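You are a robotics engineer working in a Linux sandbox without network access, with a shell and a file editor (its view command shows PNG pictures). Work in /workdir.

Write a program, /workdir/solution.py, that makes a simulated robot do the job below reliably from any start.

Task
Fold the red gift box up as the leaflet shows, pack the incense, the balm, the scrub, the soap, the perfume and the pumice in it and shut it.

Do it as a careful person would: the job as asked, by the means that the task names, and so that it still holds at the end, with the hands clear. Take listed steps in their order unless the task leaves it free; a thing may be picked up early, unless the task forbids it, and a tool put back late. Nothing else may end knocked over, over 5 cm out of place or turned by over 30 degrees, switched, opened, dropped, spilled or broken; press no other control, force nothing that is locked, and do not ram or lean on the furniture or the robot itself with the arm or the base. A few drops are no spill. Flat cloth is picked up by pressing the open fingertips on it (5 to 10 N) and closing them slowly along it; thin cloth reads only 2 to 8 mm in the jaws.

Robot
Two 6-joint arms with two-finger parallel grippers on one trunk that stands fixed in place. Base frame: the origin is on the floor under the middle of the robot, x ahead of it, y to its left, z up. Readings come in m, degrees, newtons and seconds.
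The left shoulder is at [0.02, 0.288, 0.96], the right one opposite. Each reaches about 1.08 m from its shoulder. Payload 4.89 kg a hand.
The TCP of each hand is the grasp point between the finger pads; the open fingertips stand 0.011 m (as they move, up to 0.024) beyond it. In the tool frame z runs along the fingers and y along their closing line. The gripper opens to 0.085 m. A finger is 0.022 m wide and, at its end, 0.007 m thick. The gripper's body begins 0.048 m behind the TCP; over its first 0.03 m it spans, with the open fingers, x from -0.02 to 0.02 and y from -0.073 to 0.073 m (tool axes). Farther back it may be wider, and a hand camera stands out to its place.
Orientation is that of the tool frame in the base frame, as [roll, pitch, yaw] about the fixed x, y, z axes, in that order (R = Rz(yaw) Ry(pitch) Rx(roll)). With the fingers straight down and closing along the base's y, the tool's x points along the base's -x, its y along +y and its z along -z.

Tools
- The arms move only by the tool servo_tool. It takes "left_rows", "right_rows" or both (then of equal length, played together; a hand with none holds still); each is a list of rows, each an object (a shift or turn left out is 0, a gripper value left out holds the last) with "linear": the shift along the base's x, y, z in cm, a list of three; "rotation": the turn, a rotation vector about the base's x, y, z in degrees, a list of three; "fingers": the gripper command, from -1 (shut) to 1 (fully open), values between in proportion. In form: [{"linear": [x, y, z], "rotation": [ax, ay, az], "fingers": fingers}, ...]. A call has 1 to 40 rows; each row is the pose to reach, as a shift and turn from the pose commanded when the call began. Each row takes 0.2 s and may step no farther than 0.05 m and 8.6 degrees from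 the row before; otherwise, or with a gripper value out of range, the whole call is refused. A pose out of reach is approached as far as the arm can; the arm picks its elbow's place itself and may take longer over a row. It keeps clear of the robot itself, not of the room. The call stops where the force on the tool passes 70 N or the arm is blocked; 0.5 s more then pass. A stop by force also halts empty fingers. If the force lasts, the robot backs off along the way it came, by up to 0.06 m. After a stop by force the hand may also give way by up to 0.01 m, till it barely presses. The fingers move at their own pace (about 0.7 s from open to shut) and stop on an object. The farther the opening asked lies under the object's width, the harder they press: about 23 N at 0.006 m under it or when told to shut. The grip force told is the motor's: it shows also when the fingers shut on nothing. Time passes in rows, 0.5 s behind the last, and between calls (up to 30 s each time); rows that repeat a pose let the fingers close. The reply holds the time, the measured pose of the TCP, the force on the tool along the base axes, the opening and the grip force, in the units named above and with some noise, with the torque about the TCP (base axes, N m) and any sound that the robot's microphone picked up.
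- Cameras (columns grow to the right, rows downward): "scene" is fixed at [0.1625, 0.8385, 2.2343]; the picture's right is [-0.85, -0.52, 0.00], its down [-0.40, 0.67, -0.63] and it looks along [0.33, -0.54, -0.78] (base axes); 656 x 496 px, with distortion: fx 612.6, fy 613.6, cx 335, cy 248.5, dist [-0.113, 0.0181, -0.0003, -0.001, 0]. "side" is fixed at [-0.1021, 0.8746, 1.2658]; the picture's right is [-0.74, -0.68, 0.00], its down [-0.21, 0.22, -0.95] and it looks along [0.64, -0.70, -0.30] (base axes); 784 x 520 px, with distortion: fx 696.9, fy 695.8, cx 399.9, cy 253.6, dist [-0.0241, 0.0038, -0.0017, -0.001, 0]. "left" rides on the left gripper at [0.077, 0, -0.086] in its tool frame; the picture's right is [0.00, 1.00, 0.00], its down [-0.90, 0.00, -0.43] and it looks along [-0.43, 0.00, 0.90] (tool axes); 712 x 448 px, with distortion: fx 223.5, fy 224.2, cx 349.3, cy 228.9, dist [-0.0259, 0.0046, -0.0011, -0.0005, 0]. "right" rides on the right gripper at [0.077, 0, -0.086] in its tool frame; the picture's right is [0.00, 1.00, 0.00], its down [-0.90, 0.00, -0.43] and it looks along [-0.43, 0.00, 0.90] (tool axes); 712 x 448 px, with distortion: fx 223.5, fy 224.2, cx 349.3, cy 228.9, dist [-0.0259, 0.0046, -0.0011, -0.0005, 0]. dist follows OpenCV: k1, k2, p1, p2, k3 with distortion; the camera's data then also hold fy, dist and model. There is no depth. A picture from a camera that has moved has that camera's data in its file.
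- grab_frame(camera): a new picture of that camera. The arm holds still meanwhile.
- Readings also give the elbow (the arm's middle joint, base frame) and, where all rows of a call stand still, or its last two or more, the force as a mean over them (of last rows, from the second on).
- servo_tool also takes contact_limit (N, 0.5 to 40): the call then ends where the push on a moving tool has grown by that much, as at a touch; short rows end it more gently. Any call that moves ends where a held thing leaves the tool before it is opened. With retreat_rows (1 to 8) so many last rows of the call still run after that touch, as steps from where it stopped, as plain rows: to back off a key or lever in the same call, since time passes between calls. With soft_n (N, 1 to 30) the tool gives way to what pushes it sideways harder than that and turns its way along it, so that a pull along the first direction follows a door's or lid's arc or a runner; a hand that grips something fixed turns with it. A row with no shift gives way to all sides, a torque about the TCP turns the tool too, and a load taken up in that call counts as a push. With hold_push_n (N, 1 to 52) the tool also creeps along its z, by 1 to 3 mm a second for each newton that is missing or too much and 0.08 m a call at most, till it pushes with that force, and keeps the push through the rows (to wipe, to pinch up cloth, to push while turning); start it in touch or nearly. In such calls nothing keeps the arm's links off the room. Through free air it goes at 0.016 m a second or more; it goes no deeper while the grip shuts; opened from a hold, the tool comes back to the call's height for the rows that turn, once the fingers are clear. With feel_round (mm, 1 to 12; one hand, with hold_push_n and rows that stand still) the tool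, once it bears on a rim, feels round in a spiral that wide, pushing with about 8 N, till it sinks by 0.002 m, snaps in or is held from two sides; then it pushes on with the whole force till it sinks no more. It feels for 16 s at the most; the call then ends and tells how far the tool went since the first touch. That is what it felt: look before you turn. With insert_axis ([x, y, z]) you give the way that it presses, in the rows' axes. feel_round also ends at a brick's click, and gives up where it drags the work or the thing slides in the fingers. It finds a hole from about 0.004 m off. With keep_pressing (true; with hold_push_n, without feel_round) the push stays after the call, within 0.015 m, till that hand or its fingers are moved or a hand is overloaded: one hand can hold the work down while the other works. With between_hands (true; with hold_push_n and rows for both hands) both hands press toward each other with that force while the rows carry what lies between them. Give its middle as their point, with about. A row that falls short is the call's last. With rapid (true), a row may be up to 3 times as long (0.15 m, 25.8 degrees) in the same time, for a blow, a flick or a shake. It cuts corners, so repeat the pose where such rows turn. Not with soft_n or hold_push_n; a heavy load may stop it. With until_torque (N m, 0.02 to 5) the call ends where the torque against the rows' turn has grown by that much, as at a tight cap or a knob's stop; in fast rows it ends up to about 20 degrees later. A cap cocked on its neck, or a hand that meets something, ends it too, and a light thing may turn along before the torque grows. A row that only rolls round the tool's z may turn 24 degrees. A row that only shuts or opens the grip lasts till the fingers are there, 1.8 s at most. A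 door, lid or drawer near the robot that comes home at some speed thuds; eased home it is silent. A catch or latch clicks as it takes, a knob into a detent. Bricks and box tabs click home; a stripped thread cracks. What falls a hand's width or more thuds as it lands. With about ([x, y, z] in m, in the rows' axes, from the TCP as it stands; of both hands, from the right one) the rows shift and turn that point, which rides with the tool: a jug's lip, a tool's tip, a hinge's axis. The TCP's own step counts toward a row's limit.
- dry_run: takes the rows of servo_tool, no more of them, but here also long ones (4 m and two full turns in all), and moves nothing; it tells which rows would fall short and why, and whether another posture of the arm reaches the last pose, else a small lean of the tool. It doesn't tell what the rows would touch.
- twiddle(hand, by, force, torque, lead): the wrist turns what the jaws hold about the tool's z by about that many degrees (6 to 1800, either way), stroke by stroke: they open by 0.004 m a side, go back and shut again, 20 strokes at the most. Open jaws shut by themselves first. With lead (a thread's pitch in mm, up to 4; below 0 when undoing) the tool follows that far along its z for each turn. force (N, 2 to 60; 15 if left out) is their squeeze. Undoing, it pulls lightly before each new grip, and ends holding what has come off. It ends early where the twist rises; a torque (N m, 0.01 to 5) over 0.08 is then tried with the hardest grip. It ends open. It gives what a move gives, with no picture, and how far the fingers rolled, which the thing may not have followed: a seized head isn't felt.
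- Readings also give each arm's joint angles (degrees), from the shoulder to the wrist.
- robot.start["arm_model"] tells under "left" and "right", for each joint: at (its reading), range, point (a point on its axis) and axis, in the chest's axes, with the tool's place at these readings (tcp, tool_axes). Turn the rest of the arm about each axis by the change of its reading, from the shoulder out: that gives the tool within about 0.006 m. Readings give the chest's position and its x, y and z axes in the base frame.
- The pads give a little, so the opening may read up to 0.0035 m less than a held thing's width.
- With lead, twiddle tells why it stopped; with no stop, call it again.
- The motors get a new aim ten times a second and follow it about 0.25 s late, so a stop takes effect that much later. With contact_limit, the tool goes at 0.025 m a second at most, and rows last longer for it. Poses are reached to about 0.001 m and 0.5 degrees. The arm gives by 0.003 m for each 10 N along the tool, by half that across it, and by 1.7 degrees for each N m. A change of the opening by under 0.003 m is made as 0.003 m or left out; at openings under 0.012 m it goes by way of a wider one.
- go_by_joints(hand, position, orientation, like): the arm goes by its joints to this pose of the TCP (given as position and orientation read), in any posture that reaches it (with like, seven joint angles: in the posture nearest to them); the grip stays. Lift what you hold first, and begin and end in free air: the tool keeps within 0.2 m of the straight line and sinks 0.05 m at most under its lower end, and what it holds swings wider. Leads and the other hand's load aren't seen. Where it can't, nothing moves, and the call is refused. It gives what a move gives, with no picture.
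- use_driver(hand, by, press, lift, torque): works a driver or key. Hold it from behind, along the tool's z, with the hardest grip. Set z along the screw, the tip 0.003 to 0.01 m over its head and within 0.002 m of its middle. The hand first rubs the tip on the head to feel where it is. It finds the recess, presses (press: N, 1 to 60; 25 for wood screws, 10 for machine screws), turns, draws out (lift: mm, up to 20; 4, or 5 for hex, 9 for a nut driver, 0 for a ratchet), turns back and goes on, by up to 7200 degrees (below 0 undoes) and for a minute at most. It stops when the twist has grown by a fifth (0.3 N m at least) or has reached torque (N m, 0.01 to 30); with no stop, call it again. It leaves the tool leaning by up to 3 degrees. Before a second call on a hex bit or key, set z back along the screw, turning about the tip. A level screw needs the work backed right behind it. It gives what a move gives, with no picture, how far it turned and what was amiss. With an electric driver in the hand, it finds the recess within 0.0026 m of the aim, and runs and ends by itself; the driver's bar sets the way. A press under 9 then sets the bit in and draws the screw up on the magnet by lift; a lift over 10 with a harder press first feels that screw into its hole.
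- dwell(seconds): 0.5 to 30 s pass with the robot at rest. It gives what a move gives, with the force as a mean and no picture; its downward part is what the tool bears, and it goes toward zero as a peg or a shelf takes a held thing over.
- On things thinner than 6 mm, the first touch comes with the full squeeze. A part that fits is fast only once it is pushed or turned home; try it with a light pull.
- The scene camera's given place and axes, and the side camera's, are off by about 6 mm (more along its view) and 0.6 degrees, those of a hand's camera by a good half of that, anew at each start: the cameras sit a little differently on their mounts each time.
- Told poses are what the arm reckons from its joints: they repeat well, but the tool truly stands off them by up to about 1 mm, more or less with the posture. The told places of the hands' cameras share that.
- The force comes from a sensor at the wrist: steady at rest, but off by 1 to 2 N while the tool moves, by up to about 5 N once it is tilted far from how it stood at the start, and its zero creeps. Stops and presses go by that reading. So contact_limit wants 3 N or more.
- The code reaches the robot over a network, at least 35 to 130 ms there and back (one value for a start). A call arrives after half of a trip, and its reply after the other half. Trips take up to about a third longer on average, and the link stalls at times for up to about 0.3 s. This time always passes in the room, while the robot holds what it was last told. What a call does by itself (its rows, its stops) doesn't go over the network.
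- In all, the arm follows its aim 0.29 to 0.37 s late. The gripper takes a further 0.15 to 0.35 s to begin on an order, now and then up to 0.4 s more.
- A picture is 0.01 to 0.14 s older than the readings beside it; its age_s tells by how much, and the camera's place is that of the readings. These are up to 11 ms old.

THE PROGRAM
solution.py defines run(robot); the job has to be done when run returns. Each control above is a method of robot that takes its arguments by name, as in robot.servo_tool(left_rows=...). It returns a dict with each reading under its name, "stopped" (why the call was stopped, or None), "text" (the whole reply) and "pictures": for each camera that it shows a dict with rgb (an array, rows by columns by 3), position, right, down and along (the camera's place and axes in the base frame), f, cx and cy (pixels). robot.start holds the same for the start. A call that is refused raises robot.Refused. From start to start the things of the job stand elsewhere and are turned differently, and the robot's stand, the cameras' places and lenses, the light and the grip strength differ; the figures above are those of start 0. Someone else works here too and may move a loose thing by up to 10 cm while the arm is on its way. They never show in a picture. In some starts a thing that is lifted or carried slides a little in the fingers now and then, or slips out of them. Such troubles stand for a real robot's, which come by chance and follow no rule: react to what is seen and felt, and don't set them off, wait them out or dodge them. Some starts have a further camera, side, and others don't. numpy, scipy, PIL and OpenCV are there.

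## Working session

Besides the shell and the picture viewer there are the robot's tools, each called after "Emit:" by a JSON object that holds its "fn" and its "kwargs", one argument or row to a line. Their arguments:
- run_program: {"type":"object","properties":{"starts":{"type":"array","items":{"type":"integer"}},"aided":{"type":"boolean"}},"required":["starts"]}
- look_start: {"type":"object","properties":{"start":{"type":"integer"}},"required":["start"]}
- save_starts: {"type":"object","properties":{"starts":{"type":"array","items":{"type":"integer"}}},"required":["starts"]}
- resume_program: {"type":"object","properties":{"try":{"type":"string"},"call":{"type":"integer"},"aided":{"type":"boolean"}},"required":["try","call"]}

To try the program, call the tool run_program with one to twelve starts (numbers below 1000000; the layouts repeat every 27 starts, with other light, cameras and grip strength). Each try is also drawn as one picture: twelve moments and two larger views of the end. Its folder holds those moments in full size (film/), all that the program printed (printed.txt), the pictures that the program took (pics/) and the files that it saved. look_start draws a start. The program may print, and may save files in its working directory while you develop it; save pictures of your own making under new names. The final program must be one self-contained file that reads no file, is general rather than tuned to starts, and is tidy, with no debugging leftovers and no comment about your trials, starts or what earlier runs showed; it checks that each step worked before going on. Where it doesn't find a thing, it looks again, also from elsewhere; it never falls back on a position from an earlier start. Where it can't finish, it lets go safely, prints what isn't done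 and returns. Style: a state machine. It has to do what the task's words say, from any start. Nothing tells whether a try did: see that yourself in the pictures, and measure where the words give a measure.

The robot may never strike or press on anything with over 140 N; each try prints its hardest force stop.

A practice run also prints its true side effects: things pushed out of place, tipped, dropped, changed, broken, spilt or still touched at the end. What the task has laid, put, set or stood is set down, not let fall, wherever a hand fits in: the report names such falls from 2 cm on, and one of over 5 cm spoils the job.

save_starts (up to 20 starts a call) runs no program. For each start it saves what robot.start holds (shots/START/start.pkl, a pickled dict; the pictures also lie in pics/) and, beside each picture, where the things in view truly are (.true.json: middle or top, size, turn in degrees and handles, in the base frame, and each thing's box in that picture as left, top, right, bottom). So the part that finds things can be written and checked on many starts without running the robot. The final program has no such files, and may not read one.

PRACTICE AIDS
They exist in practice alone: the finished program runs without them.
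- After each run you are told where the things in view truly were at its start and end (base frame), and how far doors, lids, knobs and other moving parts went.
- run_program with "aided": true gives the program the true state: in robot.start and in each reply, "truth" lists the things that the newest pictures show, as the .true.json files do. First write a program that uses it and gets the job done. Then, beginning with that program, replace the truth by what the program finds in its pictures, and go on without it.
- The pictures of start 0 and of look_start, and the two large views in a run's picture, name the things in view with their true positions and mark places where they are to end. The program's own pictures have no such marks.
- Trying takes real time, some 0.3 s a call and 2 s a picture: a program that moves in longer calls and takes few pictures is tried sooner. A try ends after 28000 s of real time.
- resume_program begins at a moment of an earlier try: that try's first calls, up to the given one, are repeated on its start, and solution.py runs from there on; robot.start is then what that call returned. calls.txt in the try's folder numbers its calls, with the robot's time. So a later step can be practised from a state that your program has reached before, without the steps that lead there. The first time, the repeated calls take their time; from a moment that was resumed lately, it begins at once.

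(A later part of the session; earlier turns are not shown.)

View /workdir/dev/a.png

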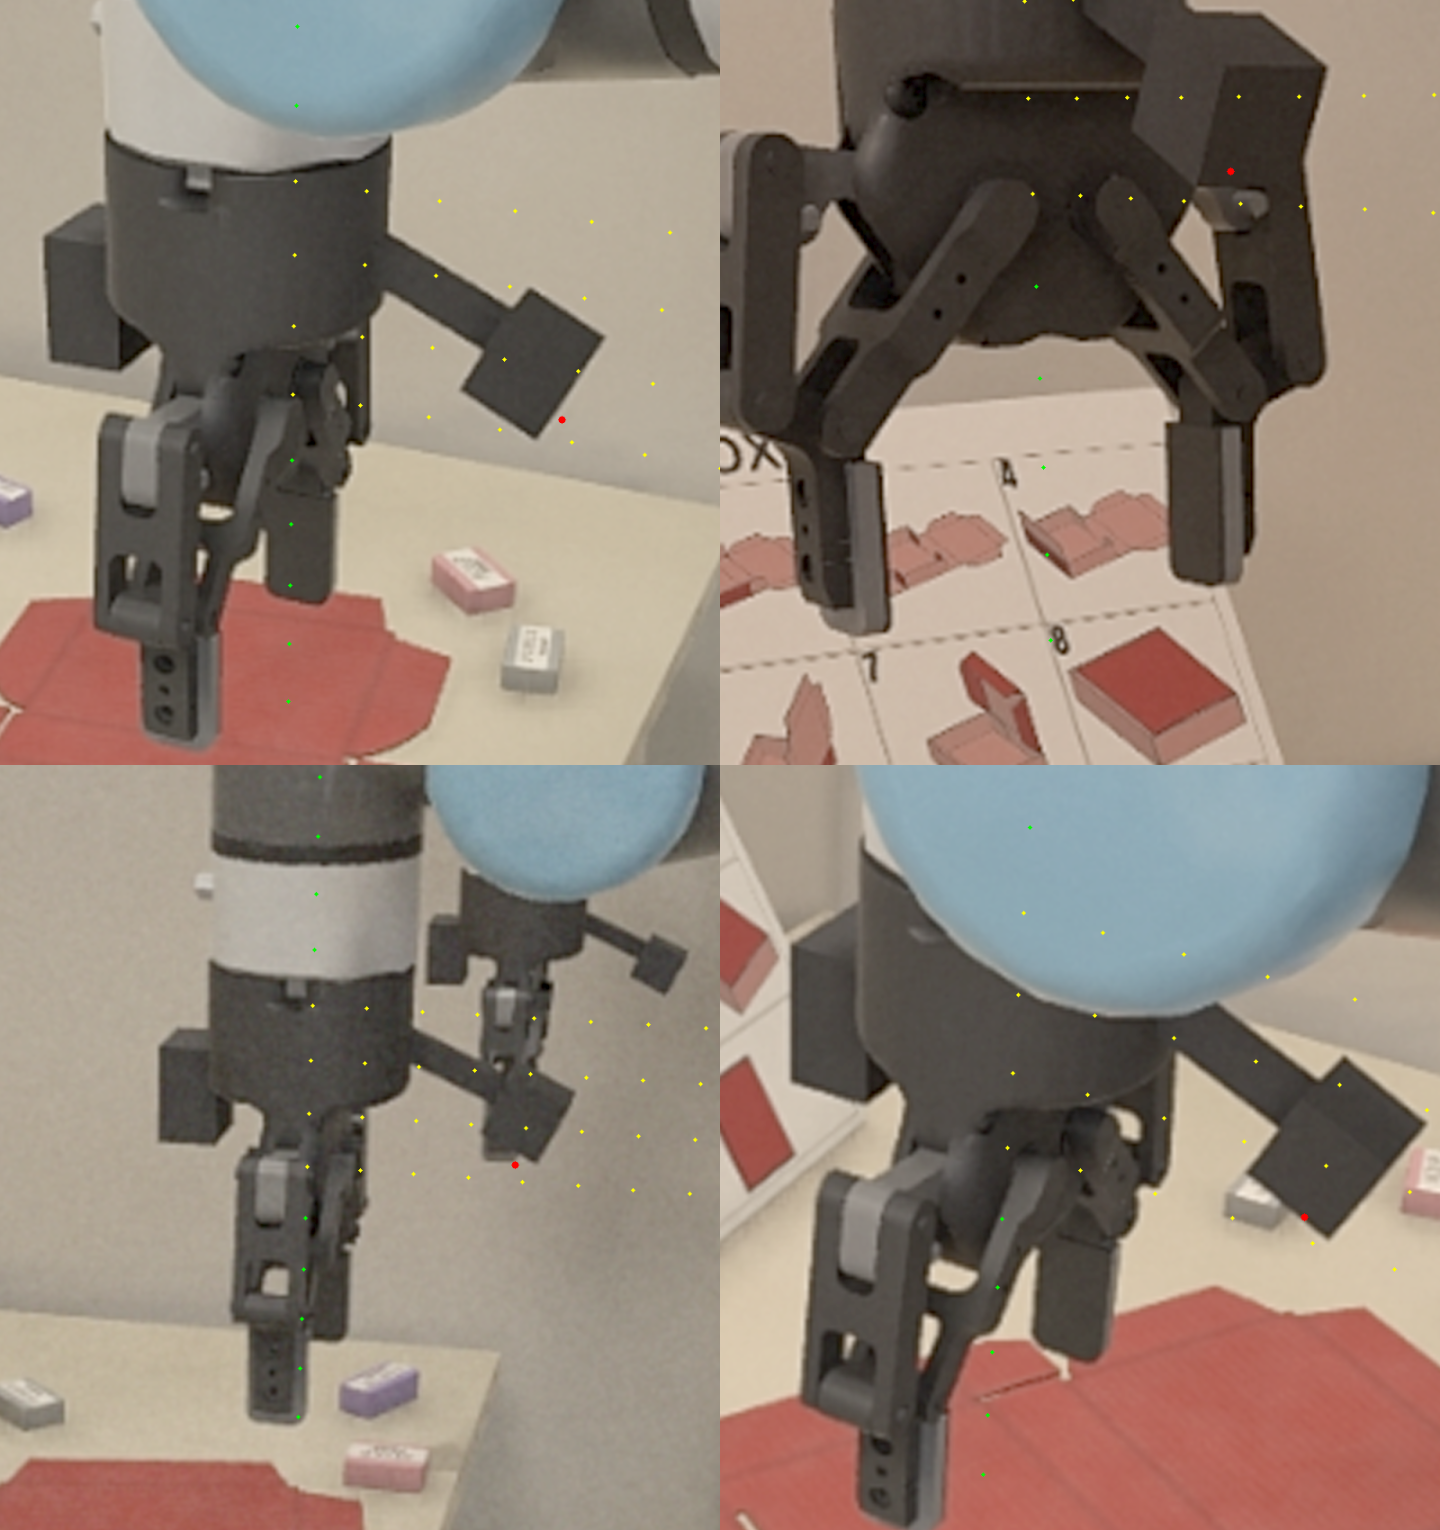

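```bash
cd /workdir && mkdir -p src && cat > src/a_geom.py <<'E'
import re
from collections import namedtuple

import cv2
import numpy as np
from scipy.optimize import least_squares
from scipy.spatial.transform import Rotation

UP = np.array([0.0, 0.0, 1.0])
Pose = namedtuple("Pose", "p R w")  # TCP position, tool axes as columns, opening


class Trouble(Exception):
    """A step did not work."""


def unit(v):
    v = np.asarray(v, float)
    return v / np.linalg.norm(v)


def turn(axis, degrees):
    return Rotation.from_rotvec(unit(axis) * np.radians(degrees)).as_matrix()


def cs(degrees):
    return np.cos(np.radians(degrees)), np.sin(np.radians(degrees))


def tool_axes(fingers, camera):
    """Tool orientation from where the fingers point and the side that the camera is on."""
    z = unit(fingers)
    x = unit(camera - z * (camera @ z))
    return np.column_stack([x, np.cross(z, x), z])


def tip_reach(opening):
    """How far the fingertips stand beyond the TCP; they swing forward as they close."""
    return np.sqrt(0.0575 ** 2 - (opening / 2 - 0.0057) ** 2) - 0.033


def tips_at(point, R, opening):
    """The pose that puts the middle between the two fingertips' ends at a point."""
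    return Pose(point - R[:, 2] * tip_reach(opening), R, opening)


def shifted(pose, by):
    return pose._replace(p=pose.p + by)


def steps(a, b, size):
    """Values after a, up to and including b, at most `size` apart."""
    return np.linspace(a, b, int(np.ceil(abs(b - a) / size - 1e-9)) + 1)[1:]
E
cat > src/b_arms.py <<'E'


class Arms:
    """Plays paths of absolute poses and keeps track of what each hand was last told."""

    def __init__(self, robot):
        self.robot = robot
        self.last = robot.start
        self.aim = {hand: self.measured(hand) for hand in ("left", "right")}

    def measured(self, hand):
        R = Rotation.from_euler("xyz", self.last[hand + "_orientation"], degrees=True).as_matrix()
        return Pose(np.array(self.last[hand + "_position"]), R, self.last[hand + "_opening"])

    def force(self, hand):
        return np.array(self.last.get(hand + "_mean force") or self.last[hand + "_ft_force"])

    def sync(self, hand):
        """Go on from where the hand really is."""
        self.aim[hand] = self.measured(hand)._replace(w=self.aim[hand].w)

    def rows_through(self, hand, poses, step=0.04, swing=8.0):
        rows, a = [], self.aim[hand]
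        for b in poses:
            spin = Rotation.from_matrix(b.R @ a.R.T).as_rotvec()
            n = max(np.linalg.norm(b.p - a.p) / step, np.degrees(np.linalg.norm(spin)) / swing, 1)
            for t in steps(0, 1, 1 / n):
                rows.append(Pose(a.p + t * (b.p - a.p), Rotation.from_rotvec(t * spin).as_matrix() @ a.R, b.w))
            a = b
        return rows

    def _call(self, chunk, options):
        rows = {}
        for hand, poses in chunk.items():
            origin = self.aim[hand]
            rows[hand + "_rows"] = [{
                "linear": (100 * (pose.p - origin.p)).tolist(),
                "rotation": Rotation.from_matrix(pose.R @ origin.R.T).as_rotvec(degrees=True).tolist(),
                "fingers": float(np.clip(pose.w / 0.0425 - 1, -1, 1))} for pose in poses]
        self.last = self.robot.servo_tool(**rows, **options)
        for hand, poses in chunk.items():
            self.aim[hand] = poses[-1]
        return self.last["stopped"]

    def play(self, paths, carrying=False, **options):
        """Play rows for one or both hands. Returns why it stopped early, or None."""
        length = max(len(rows) for rows in paths.values())
        paths = {hand: rows + rows[-1:] * (length - len(rows)) for hand, rows in paths.items()}
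        while length:
            count = min(length, 40)
            for hand, rows in paths.items():
                turned = [Rotation.from_matrix(pose.R @ self.aim[hand].R.T).magnitude() for pose in rows[:count]]
                count = next((i for i, angle in enumerate(turned) if angle > 2.9), count)
            stop = self._call({hand: rows[:count] for hand, rows in paths.items()}, options)
            if stop:
                for hand in paths:
                    self.sync(hand)
                if carrying or "left the tool" not in stop:
                    return stop
                count = min(int(re.search(r"row (\d+)", stop).group(1)), count)
                paths = {hand: self.rows_through(hand, rows[count - 1:]) for hand, rows in paths.items()}
                return self.play(paths, **options)
            for hand in paths:
                if np.linalg.norm(self.measured(hand).p - self.aim[hand].p) > 0.02:
                    self.sync(hand)
                    return "the %s hand fell short: %s" % (hand, self.last["text"][-400:])
            paths = {hand: rows[count:] for hand, rows in paths.items()}
            length -= count
        return None

    def move(self, hand, *poses, step=0.04, swing=8.0, rest=0, **options):
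        """Move one hand through poses; `rest` rows at the end stand still and give a mean force."""
        rows = self.rows_through(hand, poses, step, swing)
        stop = self.play({hand: rows + rows[-1:] * rest}, **options)
        if stop:
            raise Trouble(stop)

    def arrive(self, hand, *poses, **options):
        """Move through free air and come to rest."""
        self.move(hand, *poses, rest=3, **options)
        self.sync(hand)

    def grip(self, hand, opening):
        self.move(hand, self.aim[hand]._replace(w=opening))

    def touch(self, hand, by, limit=4.0):
        """Feel along a shift until something is touched; tells whether it was."""
        rows = self.rows_through(hand, [shifted(self.aim[hand], by)], step=0.003)
        return self.play({hand: rows}, contact_limit=limit) is not None
E
cat > src/x_dev.py <<'E'


np.set_printoptions(precision=4,suppress=True,linewidth=200)
SHORT={'right side':'rs','left side':'ls','right front ear':'rfe','left front ear':'lfe','right back ear':'rbe','left back ear':'lbe','front wall':'fw','wall top':'wt','inner wall':'iw','back wall':'bw','lid':'lid','lid flap':'flap','right lid wing':'rw','left lid wing':'lw'}
def truth(r):
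    t=r.get('truth') or []
    if isinstance(t,dict): t=t.get('things',t)
    return {x['name'].replace('red gift box ','').replace('red gift ',''):x for x in t}
def st(J,tag,h=None):
    A=J.arms; T=truth(A.last); b=T.get('box',{})
    f='' if h is None else np.round(A.force(h)@J.box.axes,1)
    e='' if h is None else np.round(1000*(A.measured(h).p-A.aim[h].p)@J.box.axes,1)
    snd=[l for l in A.last['text'].split('\n') if 'sound' in l or 'heard' in l or 'click' in l]
    print(f"[{tag}] t={A.last['time']}",f,e,b.get('centre'),b.get('yaw'),b.get('tilt'),' '.join(f"{s}={T[n]['now']:.0f}" for n,s in SHORT.items() if n in T and abs(T[n]['now'])>0.7),*snd)
def look(J,tag,*cams):
    for c in cams or ('scene',):
        r=J.robot.grab_frame(camera=c)
    J.arms.last=dict(J.arms.last,truth=r.get('truth')); st(J,tag)
def true_box(J):
    b=truth(J.arms.last)['box']; yaw=b['yaw']
    if getattr(J,'yaw',None) is not None: yaw=J.yaw
    V=turn(UP,yaw)[:,1]
    return Box(np.array(b['centre'][:2]+[0.74]),V)
E
cat > src/c_fold.py <<'E'


CARD = 0.003
FLOOR_U, FLOOR_V, EAR_V = 0.1015, 0.0815, 0.0783
WALL, WALL_TOP, INNER_WALL, SIDE = 0.049, 0.007, 0.046, 0.0485
LID_V, FLAP_V, WING_U, WING, FLAP = 0.1305, 0.2835, 0.097, 0.0405, 0.0405
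HALF_FINGER, PAD = 0.011, 0.007


class Box:
    """The floor panel's frame on the table: U points to the robot, V to the lid."""

    def __init__(self, origin, V):
        self.origin, self.V = origin, V
        self.U = np.cross(V, UP) * np.sign(-V[1])
        self.axes = np.column_stack([self.U, V, UP])

    def at(self, u, v, z=0.0):
        return self.origin + self.axes @ [u, v, z]


class Flap:
    """A panel that lies flat and is swung up by the sides of two upright fingers."""

    OPENING = 0.05

    def __init__(self, hinge, out, length, along, camera):
        self.hinge, self.out, self.length, self.along, self.camera = hinge, out, length, along, camera

    def contact(self, angle, press, depth):
        """Where a fingertip's leading corner goes: (outward, up) from the hinge."""
        c, s = cs(angle)
        if angle <= 90:
            return np.array([self.length * c + CARD / 2 * s - press, self.length * s - CARD / 2 * c - depth])
        radius, off = self.length - depth, CARD / 2 - press
        return np.array([radius * c + off * s, radius * s - off * c])

    def pose(self, first, second):
        half = self.along * (self.OPENING + PAD) / 2
        a = self.hinge + half + self.out * first[0] + UP * first[1]
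        b = self.hinge - half + self.out * second[0] + UP * second[1]
        across = unit(np.cross(b - a, UP))
        across *= np.sign(across @ self.out)
        down = np.cross(across, unit(b - a))
        R = tool_axes(down * -np.sign(down[2]), across * np.sign(self.camera @ self.out))
        return tips_at((a + b) / 2 + across * HALF_FINGER, R, self.OPENING)

    def both(self, angle, press, depth):
        point = self.contact(angle, press, depth)
        return self.pose(point, point)


class Job:
    def __init__(self, robot):
        self.robot, self.arms = robot, Arms(robot)
        self.box = true_box(self)
        self.front, self.back = ("left", "right") if self.box.V[1] < 0 else ("right", "left")

    def park(self, hand):
        side = 1 if hand == "left" else -1
        now = self.arms.aim[hand]
        high = now._replace(p=np.append(now.p[:2], max(now.p[2], self.box.origin[2] + 0.15)))
        self.arms.arrive(hand, high, Pose(np.array([0.62, 0.36 * side, 0.98]), tool_axes(-UP, np.array([-1.0, 0, 0])), now.w))

    def over(self, hand, pose, height=0.14):
        """Up, across and down to a pose."""
        now = self.arms.aim[hand]
        z = self.box.origin[2] + height
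        lifted = [q._replace(p=np.append(q.p[:2], max(q.p[2], z))) for q in (now, pose)]
        self.arms.arrive(hand, *lifted, pose)

    def hold(self, hand, u, v, force, lean=26.0):
        box, arms = self.box, self.arms
        c, s = cs(lean)
        away = box.V * (1 if hand == self.back else -1)
        R = tool_axes(-UP * c - away * s, box.U)
        self.over(hand, tips_at(box.at(u, v, CARD + 0.008) + (UP * s - away * c) * PAD, R, 0.0))
        free = arms.force(hand)
        if not arms.touch(hand, -0.016 * UP):
            raise Trouble("found nothing to hold down")
        for _ in range(2):
            missing = force - (arms.force(hand) - free)[2]
            arms.move(hand, shifted(arms.aim[hand], -UP * missing / 3500), step=0.003, rest=3)
            st(self, "hold", hand)

    def let_go(self, hand):
        self.arms.arrive(hand, shifted(self.arms.aim[hand], 0.03 * UP), step=0.01)

    def lift_flat(self, hand, flap, press):
        """Get a finger below the edge of a flap that lies on the table."""
        arms = self.arms
        above = flap.pose(flap.contact(0, -0.007, -0.006), flap.contact(0, -0.013, -0.006))
        self.over(hand, above)
        if not arms.touch(hand, -0.012 * UP):
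            raise Trouble("did not feel the table")
        print('table', arms.aim[hand].p[2] - above.p[2] + 0.006)
        flap.hinge = flap.hinge + UP * (arms.aim[hand].p[2] - above.p[2] + 0.006)
        lift = np.degrees(0.0062 / flap.length)
        edge = lambda angle, by: flap.contact(angle, by, 0)
        path = [flap.pose(edge(0, by), edge(0, by - 0.006)) for by in steps(-0.007, press, 0.0025)]
        path += [flap.pose(edge(angle, press), edge(0, press - 0.006)) for angle in steps(0, lift, lift / 3)]
        path += [flap.pose(edge(lift, press), edge(0, by)) for by in steps(press - 0.006, press, 0.002)]
        path += [flap.pose(edge(lift, by), edge(0, press)) for by in steps(press, press - 0.006, 0.002)]
        for angle in steps(lift, 4 * lift, lift / 2):
            lag = 0.006 * (4 - angle / lift) / 3
            path.append(flap.pose(flap.contact(angle, press - lag, 0.006 - lag), flap.contact(angle, press, 0.006)))
        arms.move(hand, *path, rest=2)
        st(self, "lifted", hand)
        return 4 * lift

    def swing(self, hand, flap, start, goal, press):
        size = np.degrees(0.005 / flap.length)
        path = [flap.both(angle, np.interp(angle, [30, 60], [press, 0.002]), np.interp(angle, [60, 100], [0.006, 0.010]))
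                for angle in steps(start, goal, size)]
        self.arms.move(hand, *path, rest=2)
        st(self, "swung", hand)
        rest = 0.57 * (goal - 9) - 8
        path = [flap.both(angle, 0, 0.008) for angle in steps(goal, rest, 2 * size)]
        self.arms.arrive(hand, *path, shifted(path[-1], 0.004 * flap.out + 0.03 * UP))
        st(self, "left", hand)

    def fold_sides(self):
        box, hand = self.box, self.front
        self.hold(self.back, 0.0, 0.04, 25)
        self.box = box = true_box(self)
        flap = Flap(box.at(-FLOOR_U, -0.02, CARD / 2), -box.U, SIDE, -box.V, box.U)
        self.swing(hand, flap, self.lift_flat(hand, flap, 0.004), 144, 0.004)
        flap = Flap(box.at(FLOOR_U, -0.02, CARD / 2), box.U, SIDE, -box.V, box.U)
        self.over(hand, flap.both(0, -0.007, 0.006))
        self.arms.move(hand, flap.both(0, 0.004, 0.006), step=0.003)
        self.swing(hand, flap, 0, 144, 0.004)
        self.let_go(self.back)

    def fold_ear(self, hand, su, sv):
        box, arms = self.box, self.arms
        c, s = cs(4)
        axis, inward = UP * c + su * box.U * s, UP * s - su * box.U * c
        hinge = box.at(su * FLOOR_U, sv * EAR_V, CARD / 2)

        def pose(angle, opening):
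            c, s = cs(angle)
            ear = sv * box.V * c + inward * s
            return tips_at(hinge + 0.040 * ear + 0.026 * axis, tool_axes(-axis, -su * ear), opening)
        self.over(hand, shifted(pose(0, 0.035), -0.005 * inward))
        arms.move(hand, pose(0, 0.035)._replace(p=pose(0, 0).p))
        arms.grip(hand, 0.0)
        st(self, "ear held %.4f" % arms.measured(hand).w, hand)
        arms.move(hand, *[pose(angle, 0) for angle in steps(0, 152, 7.6)], rest=2)
        st(self, "ear folded", hand)
        arms.move(hand, *[pose(angle, 0) for angle in steps(152, 84, 7.6)])
        arms.grip(hand, 0.02)
        arms.arrive(hand, shifted(arms.aim[hand], 0.04 * UP))
        st(self, "ear left", hand)

    def fold_ears(self):
        for hand, holder, sv in ((self.front, self.back, -1), (self.back, self.front, 1)):
            self.park(hand)
            self.hold(holder, 0.0, -sv * 0.115, 15)
            self.box = true_box(self)
            for su in (-1, 1):
                self.fold_ear(hand, su, sv)
            look(self, "ears")
            self.let_go(holder)

    def raise_front(self):
        self.park(self.front)
        self.hold(self.back, 0.0, 0.03, 25)
        self.box = box = true_box(self)
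        flap = Flap(box.at(0, -FLOOR_V, CARD / 2), -box.V, WALL + WALL_TOP + INNER_WALL, box.U, -box.V)
        self.swing(self.front, flap, self.lift_flat(self.front, flap, 0.003), 90, 0.002)

    def roll_front(self):
        box, arms, hand = self.box, self.arms, self.front
        R = tool_axes(-UP, box.U)

        def pose(v, z, opening):
            """The inner finger's pad at v, its end at z."""
            return tips_at(box.at(0, v - opening / 2, z), R, opening)

        def wall(angle):
            c, s = cs(angle)
            length = WALL + WALL_TOP + INNER_WALL
            return -FLOOR_V - length * c - CARD / 2 - 0.013, CARD / 2 + length * s - 0.012

        def inner(angle):
            c, s = cs(angle)
            hinge = np.array([-FLOOR_V, CARD / 2 + WALL]) + WALL_TOP * np.array(cs(angle / 2))[::-1]
            along, normal = np.array([s, c]), np.array([-c, s])
            point = hinge + 0.036 * along + (CARD / 2 - 0.002) * normal
            corner = max(np.array([(0, 0), (PAD, 0), (0.013, 0.005)]), key=lambda q: -q @ normal)
            tip = point - corner
            return tip[0], tip[1]
        self.over(hand, pose(*wall(35), 0.055), height=0.16)
        arms.move(hand, *[pose(*wall(angle), 0.055) for angle in steps(35, 90, 4)], rest=2)
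        st(self, "wall", hand)
        for a in range(0, 135, 15):
            arms.move(hand, *[pose(*inner(angle), 0.055) for angle in steps(a, a + 15, 5)], rest=2)
            st(self, "roll %d" % (a + 15), hand)
        look(self, "rolled", "side", hand)
        for a in (145, 155, 165, 175):
            v, z = inner(a)
            arms.move(hand, pose(v, z, v + FLOOR_V + CARD / 2 + 0.001), rest=4)
            st(self, "shut %d %.4f" % (a, arms.measured(hand).w), hand)
        arms.move(hand, pose(-FLOOR_V + WALL_TOP / 2, z, 0.0), rest=4)
        st(self, "pinch %.4f" % arms.measured(hand).w, hand)
        arms.grip(hand, 0.03)
        st(self, "open", hand)
        arms.arrive(hand, shifted(arms.aim[hand], 0.08 * UP))
        st(self, "up", hand)
        look(self, "front", "side", hand)
E
cat > src/z_run.py <<'E'


def run(robot):
    J=Job(robot)
    A=J.arms; b=J.box
    J.over('right',tips_at(b.at(0,0.05,0.012),tool_axes(-UP,b.U),0.085))
    A.touch('right',-0.02*UP)
    A.play({'right':[A.aim['right']]*6},hold_push_n=8); A.sync('right')
    p=A.aim['right']; Rz=turn(UP,-7)
    A.play({'right':A.rows_through('right',[Pose(b.origin+[-0.03,0.025,0]+Rz@(p.p-b.origin),Rz@p.R,p.w)],0.004)},hold_push_n=8); A.sync('right')
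    J.let_go('right'); look(J,'dragged'); J.box=true_box(J)
    J.fold_sides(); look(J,'sides')
    J.fold_ears()
    J.raise_front(); look(J,'raised')
    J.roll_front()
E
cat > mk.sh <<'E'
#!/bin/bash
cd /workdir; cat src/[a-z]_*.py > solution.py; python3 -m py_compile solution.py; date
E
cat > last.sh <<'E'
#!/bin/bash
cd /workdir; d=$(ls -d runs/* | tail -1); echo $d; cat $d/printed.txt | cut -c1-${2:-220} | tail -${1:-100}; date
E
chmod +x mk.sh last.sh; ./mk.sh
```

```text
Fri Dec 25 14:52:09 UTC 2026
```

Emit:
{"fn": "run_program", "kwargs": {
  "starts": [3],
  "aided": true
}}

```text
start 3: the program ran to its end; ended at 219 s after 96 calls; force stops 0; side effects: gift set is still touched; picture: runs/011_start3/film.png
truly, at the start (base frame, m): red gift box middle [0.755, 0.047, 0.741], turned -175.0 degrees; incense middle [1.02, 0.349, 0.751], turned 4.0 degrees; red gift box inside top [0.755, 0.045, 0.743], turned -175.0 degrees; balm middle [0.828, 0.366, 0.751], turned 72.0 degrees; scrub middle [0.908, 0.261, 0.751], turned 23.0 degrees; soap middle [0.93, -0.348, 0.75], turned -129.0 degrees; perfume middle [0.732, -0.415, 0.751], turned -44.0 degrees; pumice middle [0.83, -0.407, 0.749], turned -4.0 degrees; red gift box right lid wing middle [0.658, -0.173, 0.741], turned to 0.0 degrees (shut 90.0, open 0.0); red gift box lid flap middle [0.782, -0.256, 0.741], turned to 0.0 degrees (shut 90.0, open 0.0); red gift box right back ear middle [0.639, -0.069, 0.741], turned to 0.0 degrees (shut 90.0, open 0.0); red gift box lid middle [0.773, -0.159, 0.741], turned to 0.0 degrees (shut 90.0, open 0.0); red gift box right front ear middle [0.62, 0.143, 0.741], turned to -0.0 degrees (shut 90.0, open 0.0); red gift box inner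 wall middle [0.741, 0.208, 0.741], turned to -0.0 degrees (shut 90.0, open 0.0); red gift box back wall middle [0.764, -0.059, 0.741], turned to -0.0 degrees (shut 90.0, open 0.0); red gift box wall top middle [0.743, 0.181, 0.741], turned to -0.0 degrees (shut 90.0, open 0.0)
truly, at the end (base frame, m): red gift box middle [0.76, 0.053, 0.741], turned 180.0 degrees; incense middle [1.02, 0.349, 0.751], turned 4.0 degrees; red gift box inside top [0.76, 0.051, 0.743], turned 180.0 degrees; balm middle [0.828, 0.366, 0.751], turned 72.0 degrees; scrub middle [0.908, 0.261, 0.751], turned 23.0 degrees; soap middle [0.93, -0.348, 0.75], turned -129.0 degrees; perfume middle [0.732, -0.415, 0.751], turned -44.0 degrees; pumice middle [0.83, -0.407, 0.749], turned -4.0 degrees; red gift box back wall middle [0.76, -0.053, 0.741], turned to 0.0 degrees (shut 90.0, open 0.0); red gift box wall top middle [0.76, 0.181, 0.767], turned to 1.3 degrees (shut 90.0, open 0.0); red gift box inner wall middle [0.76, 0.204, 0.781], turned to 1.3 degrees (shut 90.0, open 0.0); red gift box front wall middle [0.76, 0.156, 0.753], turned to 28.9 degrees (shut 90.0, open 0.0); red gift box right side middle [0.636, 0.053, 0.752], turned to 24.8 degrees (shut 90.0, open 0.0); red gift box left side middle [0.886, 0.053, 0.742], turned to 1.0 degrees (shut 90.0, open 0.0); red gift box right back ear middle [0.636, -0.053, 0.752], turned to 0.2 degrees (shut 90.0, open 0.0); red gift box left back ear middle [0.886, -0.053, 0.742], turned to 0.1 degrees (shut 90.0, open 0.0)
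truly, parts that move: red gift box right lid wing turns from 90 (shut) to 0 (open) degrees: 0 at the start, 0 to 0.1 on the way, 0.1 at the end; red gift box lid flap turns from 90 (shut) to 0 (open) degrees: 0 at the start, 0 to 0 on the way, 0 at the end; red gift box right back ear turns from 90 (shut) to 0 (open) degrees: 0 at the start, 0 to 0.2 on the way, 0.2 at the end; red gift box lid turns from 90 (shut) to 0 (open) degrees: 0 at the start, 0 to 0 on the way, -0 at the end; red gift box right front ear turns from 90 (shut) to 0 (open) degrees: -0 at the start, -0 to -0 on the way, -0 at the end; red gift box inner wall turns from 90 (shut) to 0 (open) degrees: -0 at the start, -0 to 6.8 on the way, 1.3 at the end; red gift box back wall turns from 90 (shut) to 0 (open) degrees: -0 at the start, -0 to 0.1 on the way, 0 at the end; red gift box wall top turns from 90 (shut) to 0 (open) degrees: -0 at the start, -0 to 7.7 on the way, 1.3 at the end
.8 [ 3.1  0.6 17.8] [-0.   0.1  9.1] [0.76, 0.058, 0.741] 180.0 0 rs=25 ls=1
table 3.580518460565875e-05
[lifted] t=173.6 [ 0.2 -3.3 -1.3] [ 0.5 -1.3 -0.8] [0.76, 0.055, 0.741] -180.0 0 rs=25 ls=1 fw=8 wt=4 iw=4
[swung] t=180.2 [-0.6 -2.2 -0.1] [ 0.7 -1.  -0.5] [0.76, 0.053, 0.741] 180.0 0 rs=25 ls=1 fw=81 wt=8 iw=7
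[left] t=183.7 [ 0.3 -0.6 -1. ] [0. 0. 0.] [0.76, 0.053, 0.741] 180.0 0 rs=25 ls=1 fw=39 wt=1 iw=1
[raised] t=183.7   [0.76, 0.053, 0.741] 180.0 0 rs=25 ls=1 fw=39 wt=1 iw=1
[wall] t=192.2 [ 0.  -0.3 -0.8] [ 0.4 -0.6 -1. ] [0.76, 0.053, 0.741] 180.0 0 rs=25 ls=1 fw=39 wt=1 iw=1
[roll 15] t=193.8 [-0.  -0.5 -1.1] [ 0.1 -0.3 -0.1] [0.76, 0.053, 0.741] 180.0 0 rs=25 ls=1 fw=39 wt=1 iw=1
[roll 30] t=195.5 [-0.3 -0.7 -1. ] [-0.6 -0.2 -0.3] [0.76, 0.053, 0.741] 180.0 0 rs=25 ls=1 fw=39 wt=1 iw=1
[roll 45] t=197.1 [-0.6 -0.4 -0.5] [-0.7 -0.1 -0.7] [0.76, 0.053, 0.741] 180.0 0 rs=25 ls=1 fw=39 wt=1 iw=1
[roll 60] t=198.8 [ 0.1 -0.7 -1.1] [-0.7 -0.1 -0.1] [0.76, 0.053, 0.741] 180.0 0 rs=25 ls=1 fw=39 wt=1 iw=1
[roll 75] t=200.4 [-0.4 -0.1 -0.3] [-0.   0.2 -0.7] [0.76, 0.053, 0.741] 180.0 0 rs=25 ls=1 fw=39 wt=1 iw=1
[roll 90] t=202.0 [-0.3 -0.9 -0.3] [ 0.  -0.6  0. ] [0.76, 0.053, 0.741] 180.0 0 rs=25 ls=1 fw=39 wt=1 iw=1
[roll 105] t=203.7 [-0.2 -0.5 -0.2] [-0.   0.3 -0.3] [0.76, 0.053, 0.741] 180.0 0 rs=25 ls=1 fw=39 wt=1 iw=1
[roll 120] t=205.3 [-0.3 -0.1 -0.3] [ 0.2 -0.5 -0.7] [0.76, 0.053, 0.741] 180.0 0 rs=25 ls=1 fw=39 wt=1 iw=1
[roll 135] t=206.9 [-0.5 -0.3 -0.3] [-0.4 -0.3  0.1] [0.76, 0.053, 0.741] 180.0 0 rs=25 ls=1 fw=35 wt=1 iw=1
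[rolled] t=206.9   [0.76, 0.053, 0.741] 180.0 0 rs=25 ls=1 fw=35 wt=1 iw=1
[shut 145 0.0292] t=208.7 [-0.1 -0.5 -1.1] [ 0.  -0.1  0.3] [0.76, 0.053, 0.741] 180.0 0 rs=25 ls=1 fw=35 wt=1 iw=1
[shut 155 0.0240] t=210.3 [-0.4 -0.6 -0.7] [ 0.  -0.2 -0.6] [0.76, 0.053, 0.741] 180.0 0 rs=25 ls=1 fw=35 wt=1 iw=1
[shut 165 0.0180] t=212.0 [-0.2  0.1 -0.3] [-0.5  0.3 -0.2] [0.76, 0.053, 0.741] 180.0 0 rs=25 ls=1 fw=35 wt=1 iw=1
[shut 175 0.0120] t=213.6 [-0.1 -0.4 -0.9] [-0.   0.4 -0.1] [0.76, 0.053, 0.741] 180.0 0 rs=25 ls=1 fw=35 wt=1 iw=1
[pinch 0.0000] t=215.6 [-0.1 -0.1 -1. ] [ 0.1  0.5 -0.7] [0.76, 0.053, 0.741] 180.0 0 rs=25 ls=1 fw=35 wt=1 iw=1
[open] t=216.9 [-0.   0.8 -0.9] [ 0.3 -0.4 -0.2] [0.76, 0.053, 0.741] 180.0 0 rs=25 ls=1 fw=29 wt=1 iw=1
[up] t=218.5 [ 0.1  0.2 -0.5] [0. 0. 0.] [0.76, 0.053, 0.741] 180.0 0 rs=25 ls=1 fw=29 wt=1 iw=1
[front] t=218.5   [0.76, 0.053, 0.741] 180.0 0 rs=25 ls=1 fw=29 wt=1 iw=1
```

```bash
cd /workdir && ./last.sh
```

```text
runs/011_start3
[dragged] t=12.4   [0.731, 0.063, 0.741] -178.0 0 
[hold] t=19.4 [ 1.5 -0.1 11.8] [-0.1  0.1  5.5] [0.732, 0.063, 0.741] -178.0 0 
[hold] t=21.0 [ 3.9  0.4 19.6] [-0.1  0.1  9. ] [0.732, 0.063, 0.741] -178.0 0 
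table -0.00016419481539431922
[lifted] t=31.8 [-1.  -0.5 -0.9] [ 0.2 -0.1 -0.1] [0.727, 0.062, 0.741] -176.0 0 
[swung] t=36.9 [-0.4 -0.8 -0.3] [-0.4  0.3 -0.5] [0.727, 0.062, 0.741] -176.0 0 
[left] t=39.7 [-0.1 -0.7 -0.6] [0. 0. 0.] [0.727, 0.062, 0.741] -176.0 0 
[swung] t=51.2 [ 0.4 -0.1 -0.1] [-0.1 -0.3  0.7] [0.76, 0.058, 0.741] 180.0 0 rs=25 ls=1
[left] t=54.1 [-0.1 -0.5 -0.4] [0. 0. 0.] [0.76, 0.058, 0.741] 180.0 0 rs=25 ls=1
[sides] t=55.9   [0.759, 0.058, 0.741] 180.0 0 rs=25 ls=1
[hold] t=65.5 [ 0.4 -0.9  7.6] [-0.1 -0.1  3. ] [0.76, 0.058, 0.741] 180.0 0 rs=25 ls=1
[hold] t=66.9 [ 1.2 -0.9 10.5] [-0.1 -0.1  4.8] [0.76, 0.058, 0.741] 180.0 0 rs=25 ls=1
[ear held 0.0000] t=73.7 [-0.1 -0.6 -1.1] [0.2 0.1 0.7] [0.76, 0.058, 0.741] 180.0 0 ls=1
[ear folded] t=78.7 [-0.3 -0.6 -0.7] [ 0.3 -0.7  0.1] [0.76, 0.058, 0.741] 180.0 0 ls=1
[ear left] t=83.8 [-0.2 -0.2 -0.8] [0. 0. 0.] [0.76, 0.058, 0.741] 180.0 0 
[ear held 0.0000] t=90.9 [-0.5 -0.4 -0.7] [0.3 0.1 0.4] [0.76, 0.058, 0.741] 180.0 0 rs=25
[ear folded] t=95.9 [-0.2 -1.1 -0.8] [ 0.2  0.3 -0.5] [0.76, 0.058, 0.741] 180.0 0 rs=25
[ear left] t=101.2 [ 0.2 -0.4 -1. ] [0. 0. 0.] [0.76, 0.058, 0.741] 180.0 0 rs=25
[ears] t=101.2   [0.76, 0.058, 0.741] 180.0 0 rs=25
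[hold] t=113.3 [ 2.6 -0.3  6.5] [-0.3 -0.1  2.8] [0.76, 0.058, 0.741] 180.0 0 rs=25 ls=1
[hold] t=114.7 [ 3.4 -0.1  9.5] [-0.3 -0.2  4.4] [0.76, 0.058, 0.741] 180.0 0 rs=25 ls=1
[ear held 0.0000] t=121.5 [-0.2 -0.2 -0.1] [ 0.  -0.4  0.4] [0.76, 0.058, 0.741] 180.0 0 
[ear folded] t=126.5 [ 0.4 -0.4  0.4] [ 0.1  0.  -0.1] [0.76, 0.058, 0.741] 180.0 0 ls=1
[ear left] t=131.9 [ 0.3 -0.2  0. ] [0. 0. 0.] [0.76, 0.058, 0.741] 180.0 0 ls=1
[ear held 0.0000] t=139.0 [ 0.2 -0.2 -0. ] [-0.8  0.4 -0.2] [0.76, 0.058, 0.741] 180.0 0 rs=25
[ear folded] t=144.1 [-0.2  0.3  0.1] [-0.7 -0.5 -0.3] [0.76, 0.058, 0.741] 180.0 0 rs=25
[ear left] t=149.4 [ 0.4 -0.1  0.1] [0. 0. 0.] [0.76, 0.058, 0.741] 180.0 0 rs=25
[ears] t=149.4   [0.76, 0.058, 0.741] 180.0 0 rs=25
[hold] t=161.2 [ 1.5  0.2 11.4] [0.  0.  5.5] [0.76, 0.058, 0.741] 180.0 0 rs=25 ls=1
[hold] t=162.8 [ 3.1  0.6 17.8] [-0.   0.1  9.1] [0.76, 0.058, 0.741] 180.0 0 rs=25 ls=1
table 3.580518460565875e-05
[lifted] t=173.6 [ 0.2 -3.3 -1.3] [ 0.5 -1.3 -0.8] [0.76, 0.055, 0.741] -180.0 0 rs=25 ls=1 fw=8 wt=4 iw=4
[swung] t=180.2 [-0.6 -2.2 -0.1] [ 0.7 -1.  -0.5] [0.76, 0.053, 0.741] 180.0 0 rs=25 ls=1 fw=81 wt=8 iw=7
[left] t=183.7 [ 0.3 -0.6 -1. ] [0. 0. 0.] [0.76, 0.053, 0.741] 180.0 0 rs=25 ls=1 fw=39 wt=1 iw=1
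[raised] t=183.7   [0.76, 0.053, 0.741] 180.0 0 rs=25 ls=1 fw=39 wt=1 iw=1
[wall] t=192.2 [ 0.  -0.3 -0.8] [ 0.4 -0.6 -1. ] [0.76, 0.053, 0.741] 180.0 0 rs=25 ls=1 fw=39 wt=1 iw=1
[roll 15] t=193.8 [-0.  -0.5 -1.1] [ 0.1 -0.3 -0.1] [0.76, 0.053, 0.741] 180.0 0 rs=25 ls=1 fw=39 wt=1 iw=1
[roll 30] t=195.5 [-0.3 -0.7 -1. ] [-0.6 -0.2 -0.3] [0.76, 0.053, 0.741] 180.0 0 rs=25 ls=1 fw=39 wt=1 iw=1
[roll 45] t=197.1 [-0.6 -0.4 -0.5] [-0.7 -0.1 -0.7] [0.76, 0.053, 0.741] 180.0 0 rs=25 ls=1 fw=39 wt=1 iw=1
[roll 60] t=198.8 [ 0.1 -0.7 -1.1] [-0.7 -0.1 -0.1] [0.76, 0.053, 0.741] 180.0 0 rs=25 ls=1 fw=39 wt=1 iw=1
[roll 75] t=200.4 [-0.4 -0.1 -0.3] [-0.   0.2 -0.7] [0.76, 0.053, 0.741] 180.0 0 rs=25 ls=1 fw=39 wt=1 iw=1
[roll 90] t=202.0 [-0.3 -0.9 -0.3] [ 0.  -0.6  0. ] [0.76, 0.053, 0.741] 180.0 0 rs=25 ls=1 fw=39 wt=1 iw=1
[roll 105] t=203.7 [-0.2 -0.5 -0.2] [-0.   0.3 -0.3] [0.76, 0.053, 0.741] 180.0 0 rs=25 ls=1 fw=39 wt=1 iw=1
[roll 120] t=205.3 [-0.3 -0.1 -0.3] [ 0.2 -0.5 -0.7] [0.76, 0.053, 0.741] 180.0 0 rs=25 ls=1 fw=39 wt=1 iw=1
[roll 135] t=206.9 [-0.5 -0.3 -0.3] [-0.4 -0.3  0.1] [0.76, 0.053, 0.741] 180.0 0 rs=25 ls=1 fw=35 wt=1 iw=1
[rolled] t=206.9   [0.76, 0.053, 0.741] 180.0 0 rs=25 ls=1 fw=35 wt=1 iw=1
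[shut 145 0.0292] t=208.7 [-0.1 -0.5 -1.1] [ 0.  -0.1  0.3] [0.76, 0.053, 0.741] 180.0 0 rs=25 ls=1 fw=35 wt=1 iw=1
[shut 155 0.0240] t=210.3 [-0.4 -0.6 -0.7] [ 0.  -0.2 -0.6] [0.76, 0.053, 0.741] 180.0 0 rs=25 ls=1 fw=35 wt=1 iw=1
[shut 165 0.0180] t=212.0 [-0.2  0.1 -0.3] [-0.5  0.3 -0.2] [0.76, 0.053, 0.741] 180.0 0 rs=25 ls=1 fw=35 wt=1 iw=1
[shut 175 0.0120] t=213.6 [-0.1 -0.4 -0.9] [-0.   0.4 -0.1] [0.76, 0.053, 0.741] 180.0 0 rs=25 ls=1 fw=35 wt=1 iw=1
[pinch 0.0000] t=215.6 [-0.1 -0.1 -1. ] [ 0.1  0.5 -0.7] [0.76, 0.053, 0.741] 180.0 0 rs=25 ls=1 fw=35 wt=1 iw=1
[open] t=216.9 [-0.   0.8 -0.9] [ 0.3 -0.4 -0.2] [0.76, 0.053, 0.741] 180.0 0 rs=25 ls=1 fw=29 wt=1 iw=1
[up] t=218.5 [ 0.1  0.2 -0.5] [0. 0. 0.] [0.76, 0.053, 0.741] 180.0 0 rs=25 ls=1 fw=29 wt=1 iw=1
[front] t=218.5   [0.76, 0.053, 0.741] 180.0 0 rs=25 ls=1 fw=29 wt=1 iw=1
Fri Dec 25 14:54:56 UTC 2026
```

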